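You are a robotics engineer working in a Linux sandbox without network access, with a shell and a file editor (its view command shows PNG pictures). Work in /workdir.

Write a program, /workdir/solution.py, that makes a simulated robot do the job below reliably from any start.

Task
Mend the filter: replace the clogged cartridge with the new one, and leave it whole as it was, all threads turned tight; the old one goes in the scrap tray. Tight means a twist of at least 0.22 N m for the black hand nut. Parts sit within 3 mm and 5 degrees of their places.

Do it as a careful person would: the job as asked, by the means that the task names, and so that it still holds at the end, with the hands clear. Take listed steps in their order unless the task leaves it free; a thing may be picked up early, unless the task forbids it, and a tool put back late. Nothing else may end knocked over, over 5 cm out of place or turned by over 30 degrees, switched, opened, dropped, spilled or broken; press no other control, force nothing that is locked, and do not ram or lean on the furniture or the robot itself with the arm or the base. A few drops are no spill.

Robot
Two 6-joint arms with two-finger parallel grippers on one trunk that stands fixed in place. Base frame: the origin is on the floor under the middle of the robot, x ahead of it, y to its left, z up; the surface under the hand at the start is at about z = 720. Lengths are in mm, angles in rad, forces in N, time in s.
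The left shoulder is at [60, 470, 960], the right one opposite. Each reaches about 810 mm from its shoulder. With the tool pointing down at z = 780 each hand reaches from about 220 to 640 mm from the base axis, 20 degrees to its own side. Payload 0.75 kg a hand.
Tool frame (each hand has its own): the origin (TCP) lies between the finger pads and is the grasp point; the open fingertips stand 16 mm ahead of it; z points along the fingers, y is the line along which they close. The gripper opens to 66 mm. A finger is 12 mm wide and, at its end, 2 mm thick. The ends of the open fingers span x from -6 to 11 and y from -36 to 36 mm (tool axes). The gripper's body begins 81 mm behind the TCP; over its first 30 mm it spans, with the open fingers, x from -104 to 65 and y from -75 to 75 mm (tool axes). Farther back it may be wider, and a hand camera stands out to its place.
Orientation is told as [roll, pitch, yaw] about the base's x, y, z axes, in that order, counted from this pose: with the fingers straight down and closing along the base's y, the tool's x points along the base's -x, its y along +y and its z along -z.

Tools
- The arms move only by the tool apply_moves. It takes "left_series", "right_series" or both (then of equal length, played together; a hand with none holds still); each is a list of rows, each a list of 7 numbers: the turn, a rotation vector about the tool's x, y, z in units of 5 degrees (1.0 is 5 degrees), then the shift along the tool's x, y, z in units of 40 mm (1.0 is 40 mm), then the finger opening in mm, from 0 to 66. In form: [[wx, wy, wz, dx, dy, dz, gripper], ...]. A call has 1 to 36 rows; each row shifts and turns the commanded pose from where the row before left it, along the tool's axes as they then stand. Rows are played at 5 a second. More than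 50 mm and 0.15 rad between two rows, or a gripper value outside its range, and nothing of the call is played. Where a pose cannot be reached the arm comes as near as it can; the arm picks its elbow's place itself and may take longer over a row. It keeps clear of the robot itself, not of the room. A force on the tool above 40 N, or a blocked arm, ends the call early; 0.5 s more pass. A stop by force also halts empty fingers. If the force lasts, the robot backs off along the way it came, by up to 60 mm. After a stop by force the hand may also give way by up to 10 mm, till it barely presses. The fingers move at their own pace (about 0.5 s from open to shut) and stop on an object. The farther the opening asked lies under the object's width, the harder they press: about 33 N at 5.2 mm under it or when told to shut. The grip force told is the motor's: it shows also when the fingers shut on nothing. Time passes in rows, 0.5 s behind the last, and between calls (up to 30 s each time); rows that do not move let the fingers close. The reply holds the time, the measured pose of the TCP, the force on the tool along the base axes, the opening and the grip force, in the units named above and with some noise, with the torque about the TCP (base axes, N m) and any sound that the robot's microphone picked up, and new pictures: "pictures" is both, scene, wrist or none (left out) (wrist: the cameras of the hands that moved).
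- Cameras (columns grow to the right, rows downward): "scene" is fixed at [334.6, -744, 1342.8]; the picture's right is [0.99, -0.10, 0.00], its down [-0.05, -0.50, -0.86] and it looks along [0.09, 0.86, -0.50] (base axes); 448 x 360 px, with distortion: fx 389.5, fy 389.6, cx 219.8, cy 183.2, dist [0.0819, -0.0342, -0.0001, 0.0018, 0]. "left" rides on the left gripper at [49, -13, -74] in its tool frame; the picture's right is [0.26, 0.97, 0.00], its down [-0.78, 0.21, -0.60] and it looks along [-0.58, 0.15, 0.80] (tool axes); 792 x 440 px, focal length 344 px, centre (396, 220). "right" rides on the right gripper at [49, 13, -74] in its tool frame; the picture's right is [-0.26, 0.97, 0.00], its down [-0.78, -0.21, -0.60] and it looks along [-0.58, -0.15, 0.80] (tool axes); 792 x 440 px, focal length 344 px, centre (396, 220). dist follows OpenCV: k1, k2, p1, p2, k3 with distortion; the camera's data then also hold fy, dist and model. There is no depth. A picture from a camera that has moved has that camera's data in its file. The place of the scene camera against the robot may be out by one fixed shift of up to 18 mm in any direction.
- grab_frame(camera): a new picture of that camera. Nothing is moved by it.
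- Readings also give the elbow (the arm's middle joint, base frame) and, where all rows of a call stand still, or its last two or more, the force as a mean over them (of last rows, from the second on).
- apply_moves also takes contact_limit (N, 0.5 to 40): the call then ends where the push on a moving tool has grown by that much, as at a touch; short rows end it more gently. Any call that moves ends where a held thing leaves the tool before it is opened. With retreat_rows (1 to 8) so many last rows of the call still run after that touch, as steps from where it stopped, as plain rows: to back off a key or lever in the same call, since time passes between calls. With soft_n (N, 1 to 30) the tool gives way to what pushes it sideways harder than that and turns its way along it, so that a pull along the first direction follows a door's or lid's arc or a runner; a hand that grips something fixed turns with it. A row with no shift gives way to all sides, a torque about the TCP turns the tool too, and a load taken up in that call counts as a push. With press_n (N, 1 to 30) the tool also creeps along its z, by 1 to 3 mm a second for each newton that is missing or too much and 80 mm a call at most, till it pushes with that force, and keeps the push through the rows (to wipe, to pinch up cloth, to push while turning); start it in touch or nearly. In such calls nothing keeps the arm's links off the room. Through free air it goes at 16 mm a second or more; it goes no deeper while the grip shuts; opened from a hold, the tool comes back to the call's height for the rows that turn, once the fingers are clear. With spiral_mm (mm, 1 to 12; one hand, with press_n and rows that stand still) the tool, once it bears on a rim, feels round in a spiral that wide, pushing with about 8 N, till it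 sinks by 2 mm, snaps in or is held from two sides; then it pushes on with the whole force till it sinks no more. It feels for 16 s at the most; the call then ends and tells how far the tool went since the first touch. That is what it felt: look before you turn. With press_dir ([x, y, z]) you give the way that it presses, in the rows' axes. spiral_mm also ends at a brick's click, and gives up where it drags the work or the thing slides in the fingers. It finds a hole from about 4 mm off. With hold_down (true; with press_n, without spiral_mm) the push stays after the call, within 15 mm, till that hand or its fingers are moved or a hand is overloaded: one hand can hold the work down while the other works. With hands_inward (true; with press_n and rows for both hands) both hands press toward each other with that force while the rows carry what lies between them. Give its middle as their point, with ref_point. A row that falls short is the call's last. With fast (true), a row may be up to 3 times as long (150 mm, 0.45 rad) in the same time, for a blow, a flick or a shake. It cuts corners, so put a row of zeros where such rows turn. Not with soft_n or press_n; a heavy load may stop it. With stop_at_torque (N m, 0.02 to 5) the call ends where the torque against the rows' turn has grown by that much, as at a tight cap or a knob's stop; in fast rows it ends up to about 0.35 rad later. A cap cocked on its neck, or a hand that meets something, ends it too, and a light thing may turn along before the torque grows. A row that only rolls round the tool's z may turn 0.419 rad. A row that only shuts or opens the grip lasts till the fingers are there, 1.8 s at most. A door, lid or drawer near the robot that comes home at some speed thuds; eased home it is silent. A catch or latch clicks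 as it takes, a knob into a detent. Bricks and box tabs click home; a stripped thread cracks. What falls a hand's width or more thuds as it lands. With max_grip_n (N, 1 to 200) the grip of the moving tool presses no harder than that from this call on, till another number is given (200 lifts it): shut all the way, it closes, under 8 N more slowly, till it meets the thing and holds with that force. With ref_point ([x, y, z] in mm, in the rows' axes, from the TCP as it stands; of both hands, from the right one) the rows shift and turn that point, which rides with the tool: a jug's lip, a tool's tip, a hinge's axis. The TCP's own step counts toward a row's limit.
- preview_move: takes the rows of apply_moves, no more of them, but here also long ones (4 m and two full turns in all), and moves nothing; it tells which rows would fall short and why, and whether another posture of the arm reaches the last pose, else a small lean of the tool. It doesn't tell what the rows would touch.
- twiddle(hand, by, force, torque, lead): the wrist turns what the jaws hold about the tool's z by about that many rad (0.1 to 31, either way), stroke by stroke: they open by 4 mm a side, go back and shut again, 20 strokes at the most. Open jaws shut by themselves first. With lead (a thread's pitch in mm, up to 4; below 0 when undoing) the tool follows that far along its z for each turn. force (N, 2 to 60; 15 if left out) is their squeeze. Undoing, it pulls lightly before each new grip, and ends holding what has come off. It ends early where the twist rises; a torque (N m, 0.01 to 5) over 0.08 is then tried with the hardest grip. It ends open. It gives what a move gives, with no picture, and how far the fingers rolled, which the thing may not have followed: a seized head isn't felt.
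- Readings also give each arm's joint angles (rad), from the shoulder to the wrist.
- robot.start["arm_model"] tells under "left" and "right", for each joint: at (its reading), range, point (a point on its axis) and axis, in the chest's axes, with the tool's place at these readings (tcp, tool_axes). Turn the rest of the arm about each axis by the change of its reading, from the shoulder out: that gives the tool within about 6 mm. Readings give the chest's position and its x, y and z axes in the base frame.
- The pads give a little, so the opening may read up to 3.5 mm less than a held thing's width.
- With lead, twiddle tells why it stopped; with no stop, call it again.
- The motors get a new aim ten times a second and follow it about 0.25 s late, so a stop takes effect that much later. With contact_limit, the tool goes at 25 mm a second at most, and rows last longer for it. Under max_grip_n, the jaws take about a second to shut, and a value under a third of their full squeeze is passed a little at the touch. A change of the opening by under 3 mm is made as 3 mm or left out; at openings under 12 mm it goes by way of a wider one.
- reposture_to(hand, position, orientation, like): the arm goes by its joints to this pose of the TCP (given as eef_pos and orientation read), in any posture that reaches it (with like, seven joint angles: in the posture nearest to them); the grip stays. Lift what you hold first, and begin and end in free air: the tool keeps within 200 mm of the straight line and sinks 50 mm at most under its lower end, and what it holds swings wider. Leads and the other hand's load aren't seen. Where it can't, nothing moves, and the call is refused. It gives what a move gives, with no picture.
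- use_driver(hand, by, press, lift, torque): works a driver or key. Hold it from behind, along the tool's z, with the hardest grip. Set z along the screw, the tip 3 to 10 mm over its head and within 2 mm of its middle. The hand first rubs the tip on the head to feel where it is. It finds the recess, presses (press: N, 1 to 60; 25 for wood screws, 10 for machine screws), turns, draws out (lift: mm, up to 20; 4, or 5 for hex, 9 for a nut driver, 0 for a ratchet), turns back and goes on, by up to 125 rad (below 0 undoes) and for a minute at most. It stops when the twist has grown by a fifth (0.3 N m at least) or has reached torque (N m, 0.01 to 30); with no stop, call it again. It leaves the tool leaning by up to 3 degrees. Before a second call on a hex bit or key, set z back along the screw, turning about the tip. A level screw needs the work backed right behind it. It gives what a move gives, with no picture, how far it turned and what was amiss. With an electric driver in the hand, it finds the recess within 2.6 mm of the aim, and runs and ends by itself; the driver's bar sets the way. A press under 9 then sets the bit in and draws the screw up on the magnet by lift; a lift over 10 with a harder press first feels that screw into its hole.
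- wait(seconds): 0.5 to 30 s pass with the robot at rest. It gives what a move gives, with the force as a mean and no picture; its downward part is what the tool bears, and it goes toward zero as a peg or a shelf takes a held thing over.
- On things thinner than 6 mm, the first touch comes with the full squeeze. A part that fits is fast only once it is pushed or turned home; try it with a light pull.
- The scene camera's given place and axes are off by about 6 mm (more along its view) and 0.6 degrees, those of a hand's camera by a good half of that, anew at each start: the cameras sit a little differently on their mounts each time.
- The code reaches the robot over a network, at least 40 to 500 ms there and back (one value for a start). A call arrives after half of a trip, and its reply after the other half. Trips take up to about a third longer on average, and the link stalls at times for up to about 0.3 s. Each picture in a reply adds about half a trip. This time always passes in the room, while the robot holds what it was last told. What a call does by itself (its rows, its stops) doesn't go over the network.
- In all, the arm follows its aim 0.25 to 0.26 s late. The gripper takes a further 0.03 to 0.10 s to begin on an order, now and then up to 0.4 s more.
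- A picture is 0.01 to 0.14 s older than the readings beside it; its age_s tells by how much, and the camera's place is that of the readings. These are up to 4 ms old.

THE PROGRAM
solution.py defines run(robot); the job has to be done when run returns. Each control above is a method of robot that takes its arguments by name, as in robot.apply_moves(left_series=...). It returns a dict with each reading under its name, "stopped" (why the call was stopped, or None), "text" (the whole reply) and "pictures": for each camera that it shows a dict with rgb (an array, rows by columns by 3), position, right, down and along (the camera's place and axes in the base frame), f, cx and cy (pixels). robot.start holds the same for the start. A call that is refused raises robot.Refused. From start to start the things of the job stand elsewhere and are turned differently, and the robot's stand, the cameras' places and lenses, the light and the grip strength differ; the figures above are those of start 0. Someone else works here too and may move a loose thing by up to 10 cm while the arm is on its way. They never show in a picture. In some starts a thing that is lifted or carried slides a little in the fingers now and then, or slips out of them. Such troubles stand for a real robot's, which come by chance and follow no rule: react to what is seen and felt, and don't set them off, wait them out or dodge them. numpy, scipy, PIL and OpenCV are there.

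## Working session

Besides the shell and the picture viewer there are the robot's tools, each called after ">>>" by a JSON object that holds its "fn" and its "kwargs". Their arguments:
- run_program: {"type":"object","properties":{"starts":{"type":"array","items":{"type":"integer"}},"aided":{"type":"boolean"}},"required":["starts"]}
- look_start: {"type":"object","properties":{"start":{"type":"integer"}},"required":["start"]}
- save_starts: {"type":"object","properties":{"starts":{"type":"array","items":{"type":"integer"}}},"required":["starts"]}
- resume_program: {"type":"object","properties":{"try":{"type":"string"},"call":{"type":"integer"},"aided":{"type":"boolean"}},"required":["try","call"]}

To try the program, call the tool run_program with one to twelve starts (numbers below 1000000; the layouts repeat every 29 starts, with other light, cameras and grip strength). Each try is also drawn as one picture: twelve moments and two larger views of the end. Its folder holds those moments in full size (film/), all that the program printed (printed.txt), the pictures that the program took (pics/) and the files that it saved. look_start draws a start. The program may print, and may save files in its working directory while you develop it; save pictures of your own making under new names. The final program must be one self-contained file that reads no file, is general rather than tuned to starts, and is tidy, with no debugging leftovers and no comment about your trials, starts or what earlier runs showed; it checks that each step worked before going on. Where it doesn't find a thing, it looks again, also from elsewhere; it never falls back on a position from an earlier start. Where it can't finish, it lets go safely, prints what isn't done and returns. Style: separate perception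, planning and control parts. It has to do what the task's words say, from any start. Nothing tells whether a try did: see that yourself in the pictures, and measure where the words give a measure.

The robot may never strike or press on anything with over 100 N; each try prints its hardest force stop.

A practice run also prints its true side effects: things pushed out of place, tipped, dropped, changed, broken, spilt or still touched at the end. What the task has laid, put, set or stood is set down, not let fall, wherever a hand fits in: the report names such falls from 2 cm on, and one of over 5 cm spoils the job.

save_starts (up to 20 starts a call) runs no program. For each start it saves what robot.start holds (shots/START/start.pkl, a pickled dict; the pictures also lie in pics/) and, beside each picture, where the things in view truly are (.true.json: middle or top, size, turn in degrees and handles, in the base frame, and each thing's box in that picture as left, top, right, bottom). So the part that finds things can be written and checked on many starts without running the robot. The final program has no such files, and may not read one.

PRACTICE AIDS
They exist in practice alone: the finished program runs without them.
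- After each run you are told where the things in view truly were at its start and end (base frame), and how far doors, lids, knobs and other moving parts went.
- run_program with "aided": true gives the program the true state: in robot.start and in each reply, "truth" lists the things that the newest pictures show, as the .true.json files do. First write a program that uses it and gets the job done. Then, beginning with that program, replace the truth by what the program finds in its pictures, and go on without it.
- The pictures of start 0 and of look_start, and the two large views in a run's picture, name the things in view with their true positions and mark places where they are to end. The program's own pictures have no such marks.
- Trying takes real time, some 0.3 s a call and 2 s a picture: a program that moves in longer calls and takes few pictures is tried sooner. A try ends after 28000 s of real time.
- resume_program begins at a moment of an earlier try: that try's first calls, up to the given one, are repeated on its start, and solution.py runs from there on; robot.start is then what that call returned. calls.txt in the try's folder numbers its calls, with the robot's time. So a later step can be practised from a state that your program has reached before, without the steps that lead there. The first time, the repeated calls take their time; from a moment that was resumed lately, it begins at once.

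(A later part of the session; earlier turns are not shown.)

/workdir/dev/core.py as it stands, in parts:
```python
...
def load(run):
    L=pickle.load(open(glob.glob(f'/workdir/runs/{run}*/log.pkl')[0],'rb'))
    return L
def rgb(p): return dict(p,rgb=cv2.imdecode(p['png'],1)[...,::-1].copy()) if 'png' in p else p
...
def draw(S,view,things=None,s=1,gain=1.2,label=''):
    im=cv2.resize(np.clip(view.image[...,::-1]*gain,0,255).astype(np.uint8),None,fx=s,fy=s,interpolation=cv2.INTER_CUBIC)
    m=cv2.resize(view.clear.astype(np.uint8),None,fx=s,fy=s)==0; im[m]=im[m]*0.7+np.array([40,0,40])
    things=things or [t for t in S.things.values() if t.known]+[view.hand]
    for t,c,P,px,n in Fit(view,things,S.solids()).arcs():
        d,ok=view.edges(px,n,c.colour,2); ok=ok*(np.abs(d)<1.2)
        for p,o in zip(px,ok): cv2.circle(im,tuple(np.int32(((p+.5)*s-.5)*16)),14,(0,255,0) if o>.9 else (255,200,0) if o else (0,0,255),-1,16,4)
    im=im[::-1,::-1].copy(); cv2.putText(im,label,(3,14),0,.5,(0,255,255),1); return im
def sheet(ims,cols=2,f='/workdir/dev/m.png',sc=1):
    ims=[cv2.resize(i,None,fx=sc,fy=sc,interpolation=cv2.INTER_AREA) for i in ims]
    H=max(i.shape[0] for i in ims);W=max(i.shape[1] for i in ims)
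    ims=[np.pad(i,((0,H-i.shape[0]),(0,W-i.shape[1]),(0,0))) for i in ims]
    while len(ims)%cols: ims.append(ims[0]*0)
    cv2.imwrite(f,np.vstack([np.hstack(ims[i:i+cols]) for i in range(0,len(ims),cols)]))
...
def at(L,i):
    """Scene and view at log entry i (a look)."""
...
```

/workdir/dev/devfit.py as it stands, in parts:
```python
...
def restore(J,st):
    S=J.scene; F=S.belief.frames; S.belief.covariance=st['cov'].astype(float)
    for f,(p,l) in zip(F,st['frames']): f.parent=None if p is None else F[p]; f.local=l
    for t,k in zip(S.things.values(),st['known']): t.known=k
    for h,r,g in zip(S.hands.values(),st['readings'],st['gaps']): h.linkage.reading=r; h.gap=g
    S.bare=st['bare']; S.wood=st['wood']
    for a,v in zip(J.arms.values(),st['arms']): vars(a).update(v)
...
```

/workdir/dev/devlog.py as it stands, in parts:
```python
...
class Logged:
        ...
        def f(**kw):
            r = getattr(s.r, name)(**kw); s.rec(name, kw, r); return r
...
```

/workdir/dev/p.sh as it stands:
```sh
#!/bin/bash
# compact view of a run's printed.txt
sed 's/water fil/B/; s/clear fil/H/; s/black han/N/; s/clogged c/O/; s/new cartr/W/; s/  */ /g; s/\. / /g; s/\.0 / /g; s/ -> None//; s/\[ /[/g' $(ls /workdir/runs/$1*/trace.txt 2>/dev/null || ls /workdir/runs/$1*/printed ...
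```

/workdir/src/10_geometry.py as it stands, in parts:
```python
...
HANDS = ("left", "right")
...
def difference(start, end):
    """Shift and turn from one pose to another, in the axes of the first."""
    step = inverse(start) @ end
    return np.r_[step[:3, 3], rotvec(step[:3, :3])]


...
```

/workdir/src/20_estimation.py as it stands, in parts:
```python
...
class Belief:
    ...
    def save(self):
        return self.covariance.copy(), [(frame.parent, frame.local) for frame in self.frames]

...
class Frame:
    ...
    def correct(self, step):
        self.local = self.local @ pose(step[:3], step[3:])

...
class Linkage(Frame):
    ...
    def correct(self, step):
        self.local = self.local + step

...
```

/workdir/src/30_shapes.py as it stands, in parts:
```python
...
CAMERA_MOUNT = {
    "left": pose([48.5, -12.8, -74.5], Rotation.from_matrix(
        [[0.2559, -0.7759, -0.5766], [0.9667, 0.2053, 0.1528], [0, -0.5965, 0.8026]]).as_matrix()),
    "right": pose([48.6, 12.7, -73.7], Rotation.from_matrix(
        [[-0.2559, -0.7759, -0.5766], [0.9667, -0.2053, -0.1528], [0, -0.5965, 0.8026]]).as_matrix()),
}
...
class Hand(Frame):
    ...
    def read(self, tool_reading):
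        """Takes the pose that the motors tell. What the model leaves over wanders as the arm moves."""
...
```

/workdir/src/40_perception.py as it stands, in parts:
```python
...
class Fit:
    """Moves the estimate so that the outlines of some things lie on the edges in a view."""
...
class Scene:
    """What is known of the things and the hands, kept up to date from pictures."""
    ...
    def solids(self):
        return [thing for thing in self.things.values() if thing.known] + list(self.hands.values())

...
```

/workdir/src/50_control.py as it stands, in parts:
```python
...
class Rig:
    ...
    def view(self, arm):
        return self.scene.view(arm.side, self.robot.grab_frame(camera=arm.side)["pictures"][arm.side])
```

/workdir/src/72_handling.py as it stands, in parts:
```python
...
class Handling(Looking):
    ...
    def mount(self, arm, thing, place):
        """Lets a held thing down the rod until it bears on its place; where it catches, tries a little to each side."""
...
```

```bash
cd /workdir && export OMP_NUM_THREADS=1 && dev/p.sh 024_start84 140 | head -70; python3 dev/tr.py 024_start84 24 92 | cut -c1-120
```

```text
#2 l tray 109 0.62 2.6 | tray NO 106 0.24 1.6 | tray 110 0.87 1.5 | tray NO 104 0.25 1 | new 38 0.44 0.4 | new 37 0.44 0.5 | new 38 0.43 0.5
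#4 r base 197 0.67 2.4 | base 237 0.86 1.1 | base 238 0.86 1.1 | base 238 0.86 0.9 | new 120 0.94 0.4 | new NO 10 0.30 0.9 | new NO 54 0.24 
#8 l base 257 0.83 2.3 | new 31 1.00 1.1 | tray 45 0.93 1.9
#10 l base 197 0.85 1.8 | new 35 0.94 0.6 | tray 28 1.00 0.5
#14 r base 288 0.93 3.1 | new 23 0.96 1.2 | tray 25 0.74 0.5
#16 r base 339 0.91 2.2 | new 48 0.78 0.5 | tray 97 0.94 0.5
#18 r base 354 0.91 3.3 | new 38 0.95 0.6 | tray 56 0.78 0.6
#20 r base 392 0.90 1 | tray 24 0.80 0.2
#20 t40 > approach right nut 
#23 r base 407 0.93 2.2 | new 121 0.97 0.7
#25 r base 436 0.88 0.9 | new 94 0.98 0.7
 < approach True
#30 l base 211 0.79 0.4 | new 48 0.97 0.6 | tray 35 0.97 0.8
#30 t55 > undo right
#30 t55 > break_loose right
#33 r base NO 519 0.80 9.5 | base NO 510 0.84 1.7 | base NO 511 0.84 2.5
Trouble: the base is not seen
#33 t59 > recover 
#41 r tray 36 0.87 0.4 | base 264 0.91 0.7 | base 264 0.90 0.3 | base 210 0.57 0.7 | base 264 0.90 0.3
#41 t77 > approach right nut 
#44 r base 407 0.94 0.9 | new 136 0.96 0.8
#46 r base 445 0.89 0.6 | new 105 0.94 0.5
 < approach True
#50 l base 202 0.77 0.4 | new 49 0.96 0.4 | tray 35 0.97 0.6
#50 t95 > undo right
#50 t95 > break_loose right
#53 r base NO 481 0.66 9.4 | base 516 0.83 2.0
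#58 twist -0.23 [519.1 -236.5 885.6] Fz 10 Tz -0.23 gap 34.2 q5 2.211 
#63 r base NO 461 0.60 9.8 | base 504 0.80 4.7
#67 twist -0.14 [511.6 -234.5 885.7] Fz 20.9 Tz -0.15 gap 34.2 q5 2.202 
#71 r base NO 503 0.80 8.6 | base NO 501 0.85 3.4 | base NO 500 0.85 3.9 | new 132 0.81 2 | tray 80 0.76 1.4
Trouble: the base is not seen
#71 t126 > recover 
#79 r tray 45 0.87 0.3 | base 261 0.91 1.5 | base 263 0.92 0.6 | base 220 0.65 1.7 | base 262 0.92 0.6
#79 t142 > approach right nut 
#82 r base 395 0.86 2.1 | new 164 0.95 0.9
#84 r base 430 0.85 1.5 | new 99 0.94 0.3
 < approach True
#88 l base 189 0.81 0.6 | new 55 0.94 0.2 | tray 36 0.92 0.7
#88 t162 > undo right
#88 t162 > break_loose right
#91 r base NO 506 0.75 10.3 | base NO 509 0.80 1.7 | base NO 509 0.80 2.5
Trouble: the base is not seen
#91 t166 > recover 
#99 r tray 41 0.87 0.2 | base 264 0.92 1.4 | base 264 0.92 0.4 | base 226 0.70 1.6 | base 264 0.92 0.4
#99 t184 > approach right nut 
#102 r base 395 0.91 1.2 | new 164 0.95 0.9
#104 r base 427 0.88 0.9 | new 101 0.94 0.3
 < approach True
#109 l base 188 0.81 0.4 | new 50 0.96 0.3 | tray 34 0.94 0.5
#109 t204 > undo right
#109 t204 > break_loose right
#112 r base NO 453 0.56 9.1 | base 504 0.82 1.5
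#121 r base 488 0.79 1.9
#127 r base 424 0.57 5.1 | base NO 426 0.49 4.3 | base 439 0.71 3.5
#134 r base NO 337 0.08 2.8 | base 452 0.70 4.5
#141 r base NO 453 0.59 6 | base 475 0.73 5.2
#149 r base NO 348 0.13 3.2 | base 455 0.69 3.9
#155 r base NO 394 0.25 4.5 | base NO 421 0.50 4.6 | base NO 453 0.58 3.3 | base 449 0.58 2.1 | base 451 0.57 2.1
Trouble: the base is not seen
#155 t287 > recover 
#163 r tray 54 0.93 0.4 | base 211 0.60 0.8 | base 260 0.80 0.9 | base 213 0.57 1 | base 260 0.80 0.8 | base 210 0.60 0.9 | base 260 0.81 0.
#163 t307 > approach right nut 
#166 r base 382 0.78 1.7 | new 94 0.94 0.6
#168 r base 416 0.68 1.2 | base NO 420 0.68 0.9 | base NO 420 0.68 0.9 | new 51 0.94 0.4
 < approach True
#172 l base 183 0.80 0.7 | new 65 0.95 0.3
#172 t329 > undo right
#172 t329 > break_loose right
#175 r base NO 387 0.39 8.1 | base 450 0.61 2.0
24 r n6 roll -0.00 g66 pos [521.4 -232 913.6] F [-0 -0 1.] Tz -0.04 q5 0.03 gap 65.9 
25 look r est [522.7 -236.3] y-71 nh 0.0
26 r n4 roll 0.00 g66 pos [520.8 -233 913.8] F [-7 -3 1.] Tz -0.02 q5 0.03 gap 65.9 
27 r n6 roll -0.01 g66 pos [519.8 -232.9 888.4] F [-10 -6 -3.] Tz 0.03 q5 0.03 gap 65.9 
28 r n4 roll -0.00 g66 pos [521 -233.2 882.2] F [-1 -1 0.] Tz 0.03 q5 0.03 gap 65.9 
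29 l n19 roll 0.35 g66 pos [361.8 -39.5 941 ] F [-2 3 -2.] Tz -0.06 q5 0.13 gap 65.9 
30 look l est [522.7 -236.2] y-71 nh 0.0
31 r n2 roll 0.00 g52 pos [520.8 -233.2 882.1] F [-3 -1 -1.] Tz 0.02 q5 0.03 gap 51.8 
32 r n7 roll 2.60 g52 pos [521.4 -233.3 883 ] F [3 1 1.] Tz -0.01 q5 2.62 gap 51.8 
33 look r est [522.7 -236.2] y-71 nh 0.0
34 reposture_to
35 l n2 roll 0.00 g66 pos [362 -39.7 941.4] F [2 -2 1.] Tz 0.04 q5 0.13 gap 65.9 
36 reposture_to
37 r n2 roll 0.00 g66 pos [521.7 -233.5 882.9] F [-6 -2 -1.] Tz -0.01 q5 2.62 gap 65.9 
38 r n8 roll 0.00 g66 pos [519.9 -233.6 948.7] F [10 5 2.] Tz 0.00 q5 2.62 gap 65.9 
39 l n19 roll -0.34 g66 pos [264.1 329 1056.7] F [-2 1 1.] Tz 0.00 q5 0.01 gap 65.9 
40 r n24 roll -2.59 g66 pos [347 -277.7 1075.5] F [4 3 4.] Tz 0.02 q5 0.15 gap 65.9 
41 look r est [522.9 -235.8] y-71 nh 0.0
42 reposture_to
43 r n12 roll -0.00 g66 pos [520 -232.3 977.5] F [-11 -6 -6.] Tz -0.01 q5 0.03 gap 65.9 
44 look r est [522.9 -236 ] y-71 nh 0.0
45 r n6 roll -0.00 g66 pos [521.3 -232.8 911.4] F [-2 -1 -1.] Tz -0.03 q5 0.03 gap 65.9 
46 look r est [522.9 -236 ] y-71 nh 0.1
47 r n6 roll -0.00 g66 pos [521 -233.7 888.5] F [1 0 0.] Tz -0.02 q5 0.02 gap 65.9 
48 r n4 roll -0.00 g66 pos [521.2 -232.8 882.2] F [1 -0 -0.] Tz 0.03 q5 0.03 gap 65.9 
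49 l n19 roll 0.34 g66 pos [360.3 -38.6 940.8] F [-3 5 -4.] Tz -0.08 q5 0.13 gap 65.9 
50 look l est [522.7 -235.8] y-71 nh 0.1
51 r n2 roll 0.00 g52 pos [521.4 -233 882.3] F [1 0 0.] Tz -0.02 q5 0.03 gap 51.8 
52 r n7 roll 2.60 g52 pos [521.3 -232.6 882.3] F [-4 -2 -1.] Tz 0.00 q5 2.62 gap 51.8 
53 look r est [516 -234.4] y-71 nh 0.1
54 r n4 roll -0.01 g52 pos [515.5 -232.8 880 ] F [17 8 2.] Tz -0.02 q5 2.63 gap 51.8 
55 r n4 roll 0.00 g52 pos [514.2 -231.3 880 ] F [5 2 0.] Tz -0.04 q5 2.63 gap 51.8 
56 r n2 roll 0.00 g0 pos [515.1 -233.5 880.3] F [4 2 1.] Tz -0.03 q5 2.64 gap 34.2 
57 r n5 roll 0.01 g0 pos [515.6 -234.5 879.9] F [4 1 12.] Tz -0.01 q5 2.63 gap 34.2 
58 r n6 roll -0.45 g0 pos [516.7 -233.5 879.7] F [-4 -2 10.] Tz -0.23 q5 2.21 gap 34.2 
59 r n6 roll 0.45 g0 pos [510.3 -230.3 879.8] F [-14 -6 15.] Tz 0.59 q5 2.57 gap 33.8 
60 r n1 roll -0.07 g0 pos [510.1 -230.2 880.1] F [-11 -6 0.] Tz -0.11 q5 2.58 gap 33.8 
61 r n2 roll 0.00 g52 pos [510.2 -230.4 880.1] F [2 1 2.] Tz 0.00 q5 2.58 gap 51.8 
62 r n1 roll 0.05 g52 pos [510.9 -230.1 880 ] F [6 2 1.] Tz 0.05 q5 2.63 gap 51.8 
63 look r est [507.9 -231.9] y-83 nh 0.1
64 r n4 roll 0.00 g52 pos [506.7 -228.6 879.8] F [3 1 -1.] Tz -0.04 q5 2.63 gap 51.8 
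65 r n2 roll 0.00 g0 pos [508 -231.2 880.2] F [-6 -4 -0.] Tz 0.03 q5 2.63 gap 34.2 
66 r n5 roll 0.00 g0 pos [508.8 -231.1 879.6] F [3 1 22.] Tz 0.09 q5 2.63 gap 34.2 
67 r n6 roll -0.45 g0 pos [509.3 -231.3 879.8] F [5 2 21.] Tz -0.15 q5 2.20 gap 34.2 
68 r n1 roll 0.02 g0 pos [509.3 -231.2 879.9] F [8 5 3.] Tz -0.01 q5 2.20 gap 34.2 
69 r n2 roll 0.00 g52 pos [509.5 -231.3 880 ] F [8 4 2.] Tz -0.07 q5 2.20 gap 52.2 
70 r n9 roll -3.43 g52 pos [508.3 -230.2 880.4] F [-7 -4 -2.] Tz -0.07 q5 -1.22 gap 52.2 
71 look r est [507.9 -231.9] y-83 nh 0.2
72 reposture_to
73 l n2 roll 0.00 g66 pos [361 -39.1 943.2] F [-2 5 -1.] Tz -0.04 q5 0.13 gap 65.9 
74 reposture_to
75 r n2 roll 0.00 g66 pos [508.8 -230.6 880.9] F [0 -0 -2.] Tz -0.02 q5 -1.22 gap 65.9 
76 r n8 roll 0.00 g66 pos [507.1 -231 949.7] F [2 2 -1.] Tz -0.02 q5 -1.22 gap 65.9 
77 l n19 roll -0.34 g66 pos [264.2 329.2 1060.3] F [2 -1 3.] Tz -0.02 q5 0.02 gap 65.9 
78 r n15 roll 1.24 g66 pos [331.8 -276.7 1075 ] F [0 0 0.] Tz 0.00 q5 0.15 gap 65.9 
79 look r est [515 -233.8] y-84 nh 0.2
80 reposture_to
81 r n12 roll 0.01 g66 pos [512.3 -232.2 976.8] F [-11 -6 -5.] Tz 0.05 q5 0.03 gap 65.9 
82 look r est [515.1 -234.1] y-84 nh 0.2
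83 r n6 roll -0.00 g66 pos [513.2 -232.1 911.7] F [-7 -4 -2.] Tz 0.00 q5 0.02 gap 65.9 
84 look r est [515.1 -234.1] y-84 nh 0.2
85 r n6 roll -0.00 g66 pos [514.2 -230.4 887.5] F [10 5 1.] Tz 0.01 q5 0.03 gap 65.9 
86 r n4 roll -0.00 g66 pos [513 -231.1 880.9] F [0 0 0.] Tz -0.04 q5 0.03 gap 65.9 
87 l n19 roll 0.35 g66 pos [355.3 -35.6 941.3] F [-0 -0 -2.] Tz -0.02 q5 0.14 gap 65.9 
88 look l est [515 -234.1] y-84 nh 0.2
89 r n2 roll 0.00 g52 pos [513.2 -231.4 881 ] F [2 -1 0.] Tz -0.01 q5 0.03 gap 51.8 
90 r n7 roll 2.60 g52 pos [513.2 -230.7 880.4] F [9 5 2.] Tz -0.02 q5 2.62 gap 51.8 
91 look r est [515 -234.1] y-84 nh 0.2
```

View /workdir/runs/024_start84/film.png

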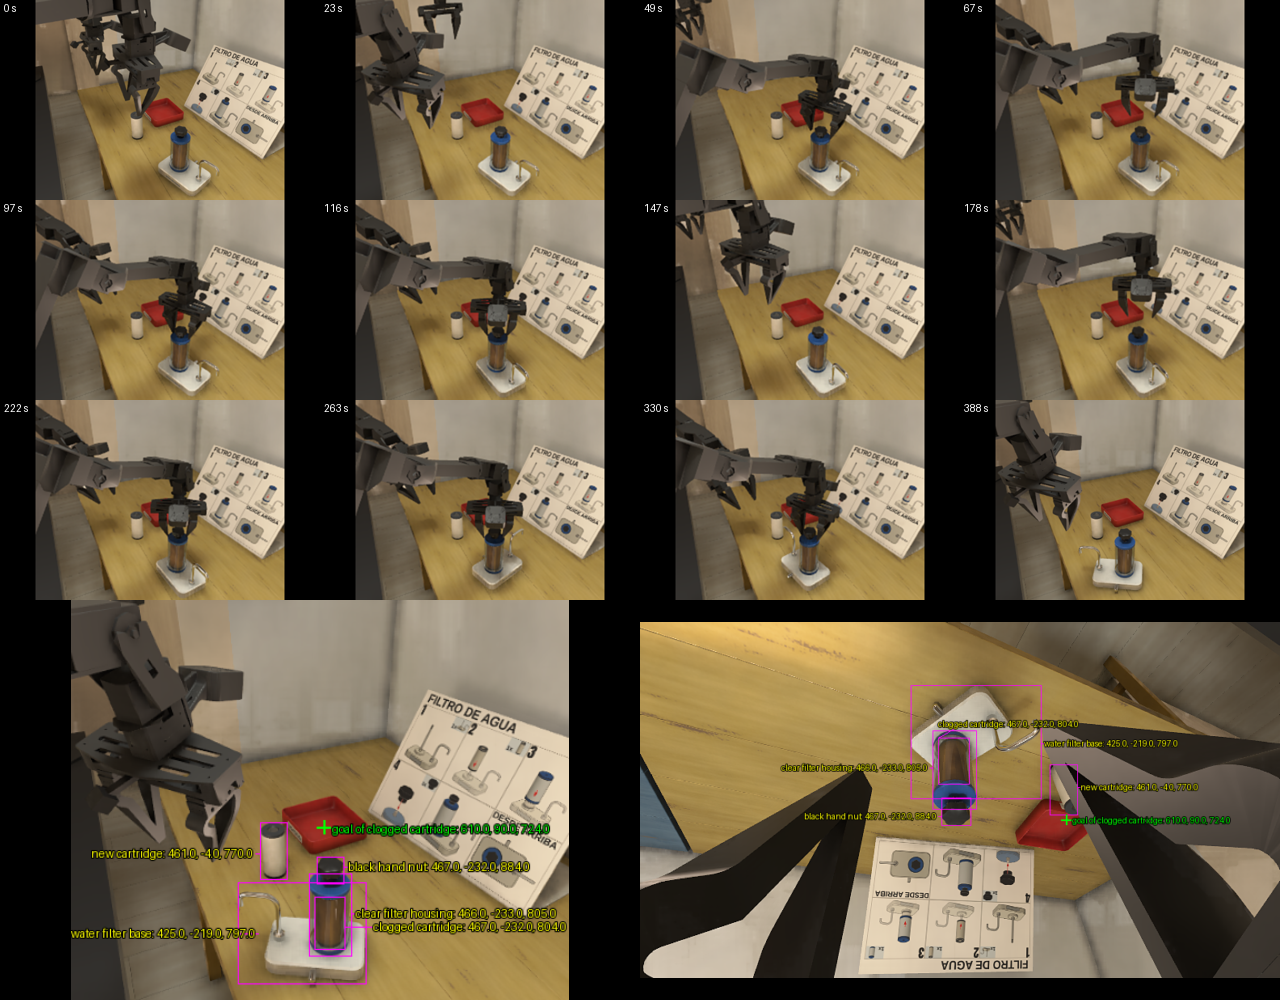

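```bash
cd /workdir && export OMP_NUM_THREADS=1 && cat > dev/y5.py <<'E'
exec(open('/workdir/dev/core.py').read())
L=load(sys.argv[1]); ims=[]
for i in map(int,sys.argv[2:]):
    S,v=at(L,i); h=v.hand; P=S.belief.covariance
    d=difference(CAMERA_MOUNT[h.name],h.mount.local); sg=np.sqrt(np.diag(P))
    print(i,h.name,'mount',d*[1,1,1,1e3,1e3,1e3],'sig',sg[h.mount.index]*[1,1,1,1e3,1e3,1e3],'link',h.linkage.local*1e3,'sig',sg[h.linkage.index]*1e3,'f',round(v.focal,1),v.centre)
    ims.append(draw(S,v,label=str(i)))
sheet(ims,2)
E
python3 dev/y5.py 024_start84 4 20 25 33 2>&1 | tail -5
```

```text
4 right mount [-0.5 -2.   6.3 -3.1  7.7 -6.1] sig [0.4 0.3 0.3 3.  4.  2. ] link [-0.2 -6.  -5.8 21.9 15.9  0.6] sig [18.8 15.8 16.5 14.9 12.4 45.1] f 343.8 [395.5 219.5]
20 right mount [-1.3 -1.9  6.2 -1.7 16.  -7. ] sig [0.2 0.1 0.2 1.3 1.9 0.9] link [-17.7  -9.   11.1  18.9  -7.8 -32.9] sig [7.  9.2 8.6 3.7 8.4 4.4] f 343.8 [395.5 219.5]
25 right mount [-1.4 -1.9  6.2 -1.8 16.8 -7.2] sig [0.2 0.1 0.1 1.1 1.7 0.8] link [-15.6  -6.2   7.2  17.4  -4.7 -29.8] sig [6.7 8.7 6.8 3.  6.3 3.5] f 343.8 [395.5 219.5]
33 right mount [-1.4 -1.9  6.2 -1.8 16.8 -7.2] sig [0.2 0.1 0.1 1.1 1.7 0.8] link [-15.5  -6.    7.   17.5  -4.5 -29.8] sig [6.6 8.7 6.8 3.  6.3 3.5] f 343.8 [395.5 219.5]
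```

View /workdir/dev/m.png

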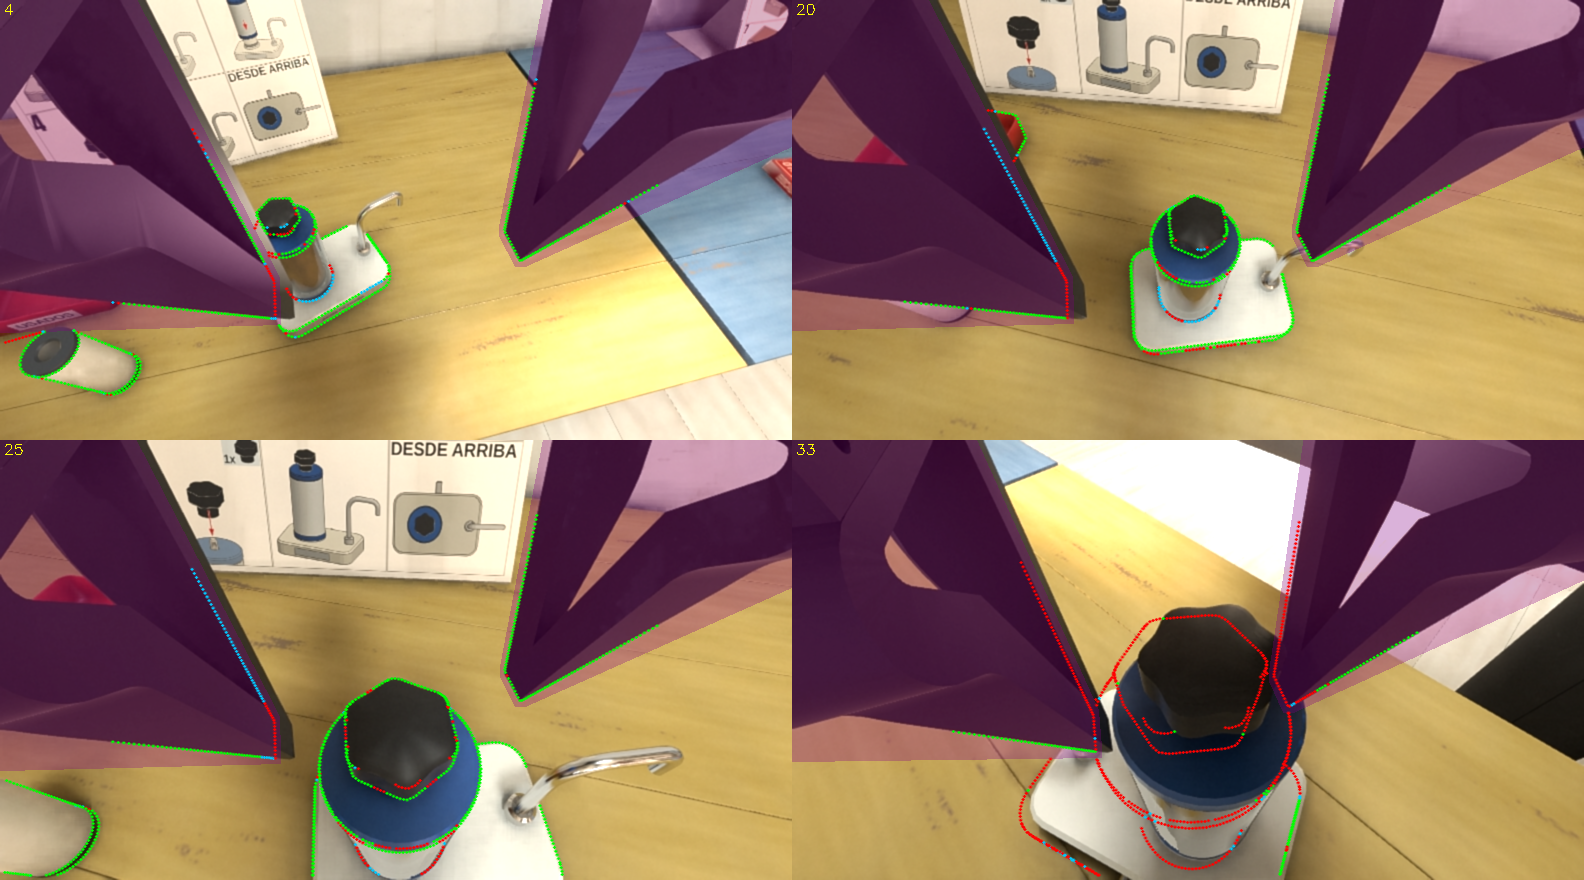

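```bash
cd /workdir && export OMP_NUM_THREADS=1 && cat > dev/y6.py <<'E'
exec(open('/workdir/dev/core.py').read())
def fit(h,p,gap):
    S=Scene(); S.hands[h].gap=gap; v=S.view(h,p); f=Fit(v,[S.hands[h]],S.solids()); r=f.run(least_support=0)
    return difference(CAMERA_MOUNT[h],S.hands[h].mount.local)[:3],f.support,S,v
ims=[]
for run in sys.argv[1:]:
    L=load(run)
    for h in HANDS:
        P=[];gap=66
        for nm,kw,d in L:
            gap=d.get(h+'_finger_gap',gap)
            if nm=='grab_frame' and kw['camera']==h and gap>62: P.append((rgb(d['pictures'][h]),gap))
        P=P[:12]; R=[fit(h,*p)[:2] for p in P]; M=np.array([r[0] for r in R]); med=np.median(M,0)
        s=' '.join('%.2f%s'%(r[1],'*' if np.linalg.norm(r[0]-med)>1 else '') for r in R)
        o=[]
        for n in (3,5):
            m=fit(h,dict(P[0][0],rgb=np.median([p['rgb'] for p,g in P[:n]],0)),np.mean([g for p,g in P[:n]])); o.append('%.1f %.2f'%(np.linalg.norm(m[0]-med),m[1]))
        print(run,h[0],med,s,'| med',o,flush=True)
E
(python3 dev/y6.py 024_start84 024_start63 024_start70 024_start60 023_start73 2>&1 | tail -12 > /tmp/a0) & (python3 dev/y6.py 023_start83 019_start44 019_start54 019_start55 021_start51 2>&1 | tail -12 >/tmp/a1); wait; cat /tmp/a0 /tmp/a1
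```

```text
024_start84 l [1.4 1.4 1.3] 0.98 1.00 0.96 1.00 1.00 1.00 1.00 1.00 | med ['0.0 1.00', '0.0 1.00']
024_start84 r [ 2.6 -0.2 -0.6] 0.84* 0.88 0.98 0.93 0.93 0.95 0.94 0.94 0.96 0.93 0.94 0.96 | med ['0.1 0.93', '0.0 0.98']
024_start63 l [2.2 1.7 2.9] 0.94 0.91 0.83 0.97 0.90 0.98 0.95 0.98 0.97 0.97 0.89 0.80 | med ['0.0 0.93', '0.0 0.93']
024_start63 r [1.6 0.7 2.1] 0.93 0.99 0.92 0.93 0.99 0.91 0.91 0.91 0.90 0.89 0.90 0.76 | med ['0.0 0.99', '0.0 0.99']
024_start70 l [ 1.1 -5.4  5.2] 0.99* 0.86 0.98* 0.86 0.87 0.84 0.84 0.83 0.84 0.90* 0.90* 0.85 | med ['7.7 1.00', '0.0 0.86']
024_start70 r [1.4 2.7 0.7] 0.97 0.95 0.87* 0.96 0.99 0.97 0.94 0.94 0.99 0.89 0.92 0.96 | med ['0.1 0.97', '0.1 0.98']
024_start60 l [ 2.2  0.  -2.1] 0.94 0.88 0.95 1.00 0.94 0.99 0.95 0.90 1.00 1.00 0.93 0.99 | med ['0.1 0.99', '0.0 1.00']
024_start60 r [-2.2  0.4 -6.2] 0.87 0.89 0.83 0.94 0.97 0.90 0.91 0.90 0.89 0.89 0.89 0.82 | med ['0.0 0.93', '0.1 0.98']
023_start73 l [ 1.7 -0.5  2.6] 0.92 0.93 0.85 1.00 0.93 0.96 0.99 0.96 0.99 0.96 0.92 0.90 | med ['0.0 0.95', '0.1 0.95']
023_start73 r [ 0.2 -2.1 -7.1] 0.76* 0.62* 0.92 0.97 0.95 0.95 0.95 0.94 0.92 0.92 0.92 0.90 | med ['7.6 0.67', '0.0 0.99']
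023_start83 l [ 0.5 -1.8  6.7] 0.96 0.97 0.92 0.93 0.93 0.99 0.99 0.99 0.97 0.98 0.97 0.95 | med ['0.1 1.00', '0.1 0.97']
023_start83 r [3.  2.1 0.5] 0.90 0.94 0.80 0.83 0.93 0.96 0.94 0.90 0.99 0.97 0.95 0.82 | med ['0.0 0.93', '0.0 0.93']
019_start44 l [-3.2 -1.8 -0.5] 0.97 0.93 0.84 0.99 0.90 0.97 0.98 0.87 0.97 0.97 0.66 0.98 | med ['0.0 0.95', '0.0 0.96']
019_start44 r [-3.4 -2.7 -0.8] 0.96 0.91 0.98 0.94 0.88 0.97 0.96 0.96 0.99 0.99 0.96 0.96 | med ['0.1 1.00', '0.0 1.00']
019_start54 l [ 1.8 -0.9  7.5] 0.90 0.96 0.93 0.82 0.94 0.94 0.92 0.93 0.92 0.93 0.94 0.92 | med ['0.1 0.97', '0.1 0.96']
019_start54 r [-1.5  2.2 -1.1] 0.93 0.94 0.95 0.75 0.83 0.92 0.96 0.93 0.78 0.95 0.99 0.97 | med ['0.0 0.93', '0.1 0.88']
019_start55 l [ 3.5  0.1 -1.4] 0.99 1.00 0.98 0.99 0.98 0.98 1.00 1.00 1.00 1.00 1.00 1.00 | med ['0.0 1.00', '0.0 0.99']
019_start55 r [ 0.5 -1.6  2.6] 0.91 0.69 0.98 0.96 0.93 0.95 0.94 0.81 0.97 0.99 0.98 0.91 | med ['0.1 0.93', '0.1 0.99']
021_start51 l [1.9 0.1 1. ] 0.94 0.95 0.98 0.87 0.99 0.95 0.95 0.95 0.95 0.92 0.92 0.93 | med ['0.0 0.96', '0.1 0.94']
021_start51 r [1.3 0.4 0.6] 0.86 1.00 0.91 0.97 0.96 0.97 0.80 0.93 0.94 0.92 0.88 0.93 | med ['0.1 1.00', '0.1 1.00']
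```

```bash
cd /workdir && export OMP_NUM_THREADS=1 && cat > dev/y7.py <<'E'
exec(open('/workdir/dev/core.py').read())
def multi(h,p,gap):
    S=Scene(); H=S.hands[h]; H.gap=gap; v=S.view(h,p); saved=S.belief.save(); R=[]
    for sh in product((-4.5,0,4.5),repeat=3):
        H.mount.correct(np.r_[sh,0,0,0]); f=Fit(v,[H],[]); 
        if f.run(least_support=0,reach=10): R.append((f.support,difference(CAMERA_MOUNT[h],H.mount.local)[:3]))
        S.belief.restore(saved)
    R.sort(key=lambda r:-r[0]); other=[r[0] for r in R if np.linalg.norm(r[1]-R[0][1])>1.5]
    return R[0][1],R[0][0],max(other+[0]),len(R)-len(other)
if sys.argv[1]=='shots':
  for d in sorted(glob.glob('/workdir/shots/*'),key=lambda s:int(s.split('/')[-1]))[int(sys.argv[2])::2]:
    st=pickle.load(open(d+'/start.pkl','rb'))
    for h in HANDS:
        m,s,o,n=multi(h,st['pictures'][h],st[h+'_finger_gap']); print('%s%s %.2f/%.2f n%d |%.0f|'%(d.split('/')[-1],h[0],s,o,n,np.linalg.norm(m)) if s-o<.15 or n<5 else '.',end=' ',flush=True)
else:
  for run in sys.argv[1:]:
    L=load(run)
    for h in HANDS:
        P=[];gap=66
        for nm,kw,d in L:
            gap=d.get(h+'_finger_gap',gap)
            if nm=='grab_frame' and kw['camera']==h and gap>62: P.append((rgb(d['pictures'][h]),gap))
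        t=time.time(); R=[multi(h,*p) for p in P[:5]]; t=time.time()-t; med=np.median([r[0] for r in R],0)
        R.append(multi(h,dict(P[0][0],rgb=np.median([p['rgb'] for p,g in P[:3]],0)),P[0][1]))
        print(run[4:],h[0],med,' '.join('%.2f/%.2f n%d%s'%(*r[1:],'*' if np.linalg.norm(r[0]-med)>1 else '') for r in R),'%.1fs'%(t/5),flush=True)
E
(python3 dev/y7.py 024_start84 024_start63 024_start70 024_start60 023_start73 2>&1 | tail -12 > /tmp/a0; python3 dev/y7.py shots 0 2>&1 | tail -3 >> /tmp/a0) & (python3 dev/y7.py 023_start83 019_start44 019_start54 019_start55 021_start51 2>&1 | tail -12 >/tmp/a1;  python3 dev/y7.py shots 1 2>&1 | tail -3 >> /tmp/a1); wait; cat /tmp/a0; echo; cat /tmp/a1
```

```text
start84 l [1.4 1.4 1.3] 0.98/0.69 n18 1.00/0.70 n16 0.97/0.70 n15 1.00/0.69 n15 1.00/0.72 n14 1.00/0.70 n16 1.3s
start84 r [ 2.6 -0.2 -0.6] 0.89/0.85 n9 0.89/0.82 n9 0.99/0.71 n15 0.93/0.66 n15 0.93/0.70 n12 0.93/0.82 n12 1.1s
start63 l [2.2 1.7 2.9] 0.94/0.71 n11 0.92/0.64 n11 0.84/0.64 n11 0.97/0.72 n14 0.91/0.63 n9 0.93/0.66 n11 1.4s
start63 r [1.6 0.7 2.1] 0.93/0.80 n15 0.99/0.70 n15 0.92/0.66 n17 0.93/0.70 n14 0.99/0.72 n12 0.99/0.70 n17 1.3s
start70 l [-2.  -3.7 -1.7] 0.99/0.71 n14 0.93/0.88 n8 0.98/0.67 n12 0.89/0.87 n5* 0.88/0.87 n5* 1.00/0.72 n11 1.7s
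start70 r [1.4 2.6 0.8] 0.97/0.80 n13 0.95/0.67 n16 0.90/0.88 n6* 0.96/0.68 n18 0.99/0.79 n15 0.98/0.80 n15 1.3s
start60 l [ 2.2 -0.  -2.1] 0.95/0.71 n13 0.88/0.45 n12 0.95/0.65 n16 1.00/0.70 n16 0.94/0.66 n14 0.99/0.69 n15 1.5s
start60 r [-2.4  0.4 -6.2] 0.88/0.62 n9 0.89/0.62 n9 0.83/0.63 n8 0.94/0.69 n11 0.97/0.71 n12 0.93/0.66 n10 1.6s
start73 l [ 1.6 -0.5  2.6] 0.92/0.65 n10 0.93/0.68 n15 0.85/0.65 n9 1.00/0.73 n11 0.93/0.64 n9 0.95/0.67 n9 1.0s
start73 r [ 0.3 -2.2 -7.1] 0.87/0.79 n2 0.81/0.62 n4 0.92/0.65 n10 0.98/0.70 n11 0.96/0.70 n11 0.89/0.72 n6 1.5s
. 0r 0.89/0.80 n6 |2| . . . . . 6r 0.81/0.70 n1 |1| . . . . . . . . . 16r 0.85/0.81 n8 |3| . . . . . . . . . . . 28r 0.92/0.80 n7 |6| . . . 116r 0.96/0.70 n4 |10| . . . 5001r 0.85/0.82 n2 |11| . 9012r 0.85/0.68 n4 |7| 20002l 0.91/0.70 n4 |9| . . . . . . . . 999999r 0.90/0.64 n4 |8| 
start83 l [ 0.5 -1.8  6.7] 0.96/0.68 n7 0.97/0.74 n12 0.92/0.65 n7 0.93/0.67 n12 0.93/0.71 n9 1.00/0.73 n12 1.4s
start83 r [3.  2.1 0.6] 0.90/0.69 n12 0.94/0.71 n15 0.80/0.57 n11 0.84/0.54 n16 0.93/0.68 n13 0.93/0.65 n14 1.2s
start44 l [-3.3 -1.9 -0.4] 0.97/0.44 n11 0.93/0.46 n13 0.84/0.37 n11 0.99/0.47 n13 0.90/0.51 n11 0.96/0.42 n12 1.4s
start44 r [-3.5 -2.7 -0.8] 0.96/0.81 n12 0.91/0.26 n13 0.99/0.54 n13 0.94/0.40 n12 0.88/0.65 n10 1.00/0.26 n14 1.1s
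start54 l [ 1.8 -0.8  7.6] 0.90/0.63 n5 0.96/0.72 n8 0.93/0.67 n4 0.82/0.56 n6 0.95/0.77 n6 0.97/0.70 n9 1.9s
start54 r [-1.6  2.2 -1.2] 0.93/0.67 n11 0.95/0.66 n15 0.95/0.66 n15 0.75/0.45 n13 0.83/0.65 n9 0.93/0.64 n16 1.2s
start55 l [ 3.5  0.1 -1.4] 1.00/0.71 n17 1.00/0.50 n14 0.98/0.47 n13 0.99/0.70 n14 0.98/0.47 n14 1.00/0.37 n17 1.6s
start55 r [ 0.4 -1.7  2.6] 0.92/0.77 n12 0.87/0.83 n6 0.98/0.69 n19 0.96/0.69 n21 0.93/0.41 n14 0.93/0.80 n13 1.5s
start51 l [1.9 0.1 0.9] 0.94/0.66 n13 0.96/0.60 n10 0.98/0.51 n16 0.87/0.65 n14 0.99/0.70 n15 0.96/0.50 n14 1.1s
start51 r [1.3 0.4 0.5] 0.86/0.77 n10 1.00/0.73 n17 0.92/0.83 n9 0.97/0.36 n21 0.96/0.53 n15 1.00/0.73 n16 1.7s
. . . . . . . 7r 0.88/0.74 n9 |5| . 9r 0.89/0.81 n12 |3| . 11r 0.94/0.81 n10 |5| . 13r 0.83/0.82 n7 |4| . . . 17r 0.94/0.79 n12 |2| . . . . . . . . . 27r 0.87/0.79 n8 |6| . 29r 0.93/0.68 n4 |9| . . . 1003r 0.82/0.63 n4 |6| . . . 7777r 0.92/0.79 n16 |2| . . 31337l 0.91/0.68 n4 |8| 31337r 0.82/0.77 n4 |4| . . . 234567r 0.94/0.79 n15 |2| . 777001r 0.84/0.69 n8 |1| 
```

```bash
cd /workdir && export OMP_NUM_THREADS=1 && python3 dev/tr.py 024_start63 28 84 | cut -c1-110;  python3 dev/tr.py 024_start63 432 448 | cut -c1-110; dev/p.sh 024_start60 160 | sed -n '/^#20[0-9]/,/^#23[0-9]/p' | head -20
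```

```text
28 l n7 roll -0.01 g66 pos [493.4 142.1 977.9] F [7 -6 2.] Tz 0.02 q5 -0.03 gap 66.0 
29 look l est [523.1 116.5] y-122 nh -0.1
30 l n6 roll -0.00 g66 pos [514.8 126.3 919.8] F [-0 2 -2.] Tz 0.00 q5 -0.03 gap 66.0 
31 look l est [523 116.6] y-122 nh -0.1
32 l n4 roll 0.00 g66 pos [513.5 124 919.6] F [-5 3 -1.] Tz 0.00 q5 -0.03 gap 66.0 
33 l n4 roll -0.01 g66 pos [514.3 126 919.5] F [-5 4 -4.] Tz 0.02 q5 -0.02 gap 66.0 
34 l n4 roll -0.00 g66 pos [515.1 125.6 917 ] F [-1 1 -2.] Tz 0.04 q5 -0.02 gap 66.0 
35 l n6 roll 0.00 g66 pos [524.5 118 899 ] F [8 -6 1.] Tz 0.03 q5 -0.03 gap 66.0 
36 l n4 roll -0.00 g66 pos [526 117.2 889.7] F [-1 0 0.] Tz 0.06 q5 -0.02 gap 66.0 
37 l n2 roll 0.00 g0 pos [526.4 116.8 890.2] F [-7 6 0.] Tz 0.00 q5 -0.03 gap 35.5 
38 l n7 roll 0.00 g0 pos [524.4 118.2 891.7] F [0 -1 -12.] Tz 0.07 q5 -0.04 gap 35.5 
39 l n8 roll 0.00 g0 pos [524.5 118.8 894.3] F [11 -7 -22.] Tz -0.03 q5 -0.04 gap 35.5 
40 l n7 roll -0.00 g0 pos [518.8 124.2 890.4] F [-11 10 -4.] Tz 0.01 q5 -0.02 gap 35.5 stopped in row 6 (
41 l n4 roll 0.01 g0 pos [520.5 123.5 890 ] F [-4 2 3.] Tz 0.01 q5 -0.03 gap 35.5 
42 l n6 roll -0.00 g0 pos [520.6 123.3 890 ] F [-11 7 -0.] Tz 0.05 q5 -0.03 gap 35.5 
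43 reposture_to
44 l n2 roll 0.00 g66 pos [520.8 123.3 890.1] F [-1 1 -3.] Tz 0.06 q5 -0.02 gap 65.5 
45 l n8 roll 0.00 g66 pos [497.1 140.6 953.3] F [6 -5 2.] Tz 0.02 q5 -0.02 gap 65.5 
46 reposture_to
47 r n2 roll 0.00 g66 pos [272.5 -319.7 1063.3] F [-3 -3 -4.] Tz -0.03 q5 -0.09 gap 66.0 
48 reposture_to
49 l n5 roll 0.01 g66 pos [483.9 149 975.8] F [-0 0 -3.] Tz 0.01 q5 -0.03 gap 65.5 
50 look l est [517.2 124.1] y-121 nh -0.1
51 l n6 roll -0.00 g66 pos [507.6 132.8 917.6] F [-8 6 -4.] Tz 0.05 q5 -0.03 gap 65.5 
52 look l est [516.8 124.1] y-121 nh -0.1
53 l n4 roll -0.00 g66 pos [508.7 131.3 918.8] F [5 -4 1.] Tz -0.01 q5 -0.03 gap 65.5 
54 l n6 roll 0.00 g66 pos [516.4 126.6 896.1] F [-4 3 -2.] Tz 0.05 q5 -0.03 gap 65.5 
55 l n4 roll -0.00 g66 pos [519.1 124.3 889.2] F [-7 5 -2.] Tz 0.05 q5 -0.03 gap 65.5 
56 l n2 roll 0.00 g0 pos [519.2 124.8 889.2] F [4 -2 -0.] Tz -0.06 q5 -0.03 gap 35.5 
57 l n7 roll -0.00 g0 pos [518.9 125.1 893.9] F [-2 1 -14.] Tz 0.06 q5 -0.04 gap 35.5 
58 l n8 roll -0.00 g0 pos [518.3 126.1 895.9] F [5 -5 -20.] Tz 0.04 q5 -0.04 gap 35.5 
59 l n6 roll 0.00 g0 pos [513.5 129.4 889.7] F [-5 4 -1.] Tz -0.09 q5 -0.04 gap 35.5 stopped in row 6 (
60 l n4 roll -0.01 g0 pos [514.8 129.2 889.5] F [-3 2 4.] Tz -0.11 q5 -0.04 gap 35.5 
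61 l n6 roll 0.01 g0 pos [514.3 129.4 889.4] F [-4 4 2.] Tz 0.00 q5 -0.04 gap 35.5 
62 reposture_to
63 l n2 roll 0.00 g66 pos [513.8 129.6 889.6] F [-6 3 -3.] Tz 0.05 q5 -0.04 gap 66.0 
64 l n8 roll 0.00 g66 pos [490 147.3 953.7] F [0 -1 -2.] Tz -0.01 q5 -0.03 gap 66.0 
65 reposture_to
66 r n2 roll 0.00 g66 pos [273 -319.7 1064.2] F [-4 -2 -5.] Tz 0.00 q5 -0.09 gap 66.0 
67 reposture_to
68 l n7 roll 0.02 g66 pos [503.6 135.1 991.9] F [-20 14 -6.] Tz -0.01 q5 -0.03 gap 66.0 
69 look l est [510.8 129.4] y-121 nh -0.1
70 reposture_to
71 l n6 roll -0.01 g66 pos [511.2 127.7 920.9] F [-11 8 -4.] Tz 0.01 q5 -0.03 gap 66.0 
72 look l est [510.7 129.6] y-121 nh -0.1
73 l n4 roll -0.00 g66 pos [512.4 127.3 920.7] F [3 -2 -1.] Tz -0.02 q5 -0.03 gap 66.0 
74 l n6 roll -0.00 g66 pos [512.9 127.5 898.7] F [-15 11 -4.] Tz 0.02 q5 -0.02 gap 66.0 
75 l n5 roll -0.00 g66 pos [512.9 126.7 887.8] F [-4 4 -1.] Tz -0.04 q5 -0.02 gap 66.0 
76 r n16 roll -0.26 g66 pos [337.1 -45 954.6] F [-3 -4 -4.] Tz 0.06 q5 0.09 gap 66.0 
77 look r est [510.7 129.6] y-121 nh -0.1
78 l n2 roll 0.00 g52 pos [513.2 126.5 888.6] F [-3 3 -2.] Tz -0.03 q5 -0.02 gap 52.0 
79 l n7 roll 2.60 g52 pos [512.2 127.6 884.5] F [11 -9 -1.] Tz 0.01 q5 -2.62 gap 52.0 
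80 look l est [510.7 129.4] y-121 nh -0.1
81 l n4 roll -0.01 g52 pos [512.8 127 883.8] F [20 -14 0.] Tz -0.03 q5 -2.62 gap 52.0 
82 l n4 roll 0.00 g52 pos [511.8 127.3 886.9] F [0 -0 -3.] Tz 0.00 q5 -2.62 gap 52.0 
83 l n2 roll 0.00 g0 pos [511.7 126.8 886.7] F [1 -0 1.] Tz 0.01 q5 -2.62 gap 35.6 
432 l n6 roll 0.00 g66 pos [511.4 135.9 897.2] F [-5 4 -3.] Tz 0.00 q5 -0.03 gap 65.8 
433 l n4 roll -0.00 g66 pos [514.1 133.7 889.5] F [-7 5 -2.] Tz 0.03 q5 -0.03 gap 65.8 
434 l n2 roll 0.00 g0 pos [515 133 890.] F [0 1 0.] Tz 0.01 q5 -0.03 gap 35.8 
435 l n6 roll 0.00 g0 pos [512.3 134.4 890.6] F [3 -1 -17.] Tz 0.05 q5 -0.03 gap 35.8 
436 l n8 roll 0.00 g0 pos [513.7 133.5 898 ] F [8 -6 -20.] Tz 0.06 q5 -0.03 gap 35.8 
437 l n7 roll 0.00 g0 pos [521.3 125.5 911.2] F [-16 11 -10.] Tz -0.03 q5 -0.03 gap 35.8 
438 l n6 roll -0.00 g0 pos [525.7 118.3 913.4] F [-16 12 -9.] Tz 0.05 q5 -0.02 gap 35.8 
439 l n6 roll -0.00 g0 pos [526.9 117.4 904.7] F [-2 2 -3.] Tz 0.01 q5 -0.03 gap 35.8 
440 l n7 roll -0.00 g0 pos [527.3 116.9 894.6] F [1 -1 -3.] Tz -0.01 q5 -0.02 gap 35.8 
441 l n4 roll 0.00 g0 pos [527.6 117.4 890.3] F [-0 0 0.] Tz 0.02 q5 -0.02 gap 35.8 
442 l n4 roll -0.00 g0 pos [528.8 116.9 890.4] F [-4 2 2.] Tz 0.03 q5 -0.02 gap 35.8 
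443 l n6 roll -0.00 g0 pos [528.1 117.1 890.3] F [-12 9 -3.] Tz 0.08 q5 -0.01 gap 35.8 
444 l n1 roll 0.00 g0 pos [527.8 117.2 890.2] F [-10 8 -5.] Tz 0.05 q5 -0.01 gap 35.8 
445 l n2 roll 0.00 g66 pos [528.5 117.6 890.7] F [-5 4 0.] Tz 0.01 q5 -0.01 gap 65.8 
446 l n6 roll 0.00 g66 pos [515.4 126.8 925.5] F [10 -7 1.] Tz 0.01 q5 -0.01 gap 65.8 
447 look l est [523.8 116.1] y-116 nh 0.0
#202 lower 4.50 -> True [412.8 89.1 831.4] Fz -2 Tz -0.01 gap 43.2 q5 -0.015 
#202 t350 > height_over right Widge 
#203 r base 30 0.97 0.4 | nut 39 0.76 0.3 | new 185 0.85 1.6 [new [0.6 0.6 34.8] lean 0.2]
#204 l base 118 0.76 0.4 | hous 78 0.95 0.4 | nut 25 1.00 0.2 | new 64 0.68 0.6 | new NO 62 0.71 0.2 | tray 109 0.79 0.4 [new [0.6 0.6 34.7] lean 0.2]
 < height_over 0.7206523056012202
#204 t350 > let_go right Widge
#208 r base 215 0.89 1.1 | nut 40 0.85 0.3 | tray 94 1.00 0.8
#208 t355 > take housing 
#208 t355 > approach left housing 
#212 l base 105 0.73 1.1 | hous 188 0.94 0.7 | nut 37 0.95 0.5 | tray 111 0.92 0.8
#214 l base NO 26 0.14 0.7 | base NO 7 0.43 2.6 | hous NO 179 0.09 0.5 | hous NO 188 0.11 0.3 | nut 52 0.81 0.6 | tray 128 0.64 0.7 | tray NO 129 0.62 0.4
Trouble: the housing is not seen
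#214 t368 > recover 
#221 l nut 36 1.00 0.2 | tray 120 0.76 0.7
#225 r base 170 0.84 0.6 | tray 107 0.91 0.4
#227 r base 160 0.89 0.5 | hous NO 65 0.15 0.9
#230 l base 255 0.84 0.5 | tray 131 0.88 0.9 | hous 121 0.85 0.3 | hous NO 89 0.15 0.5 | hous NO 89 0.15 0.8 | hous 122 0.85 0.8
```

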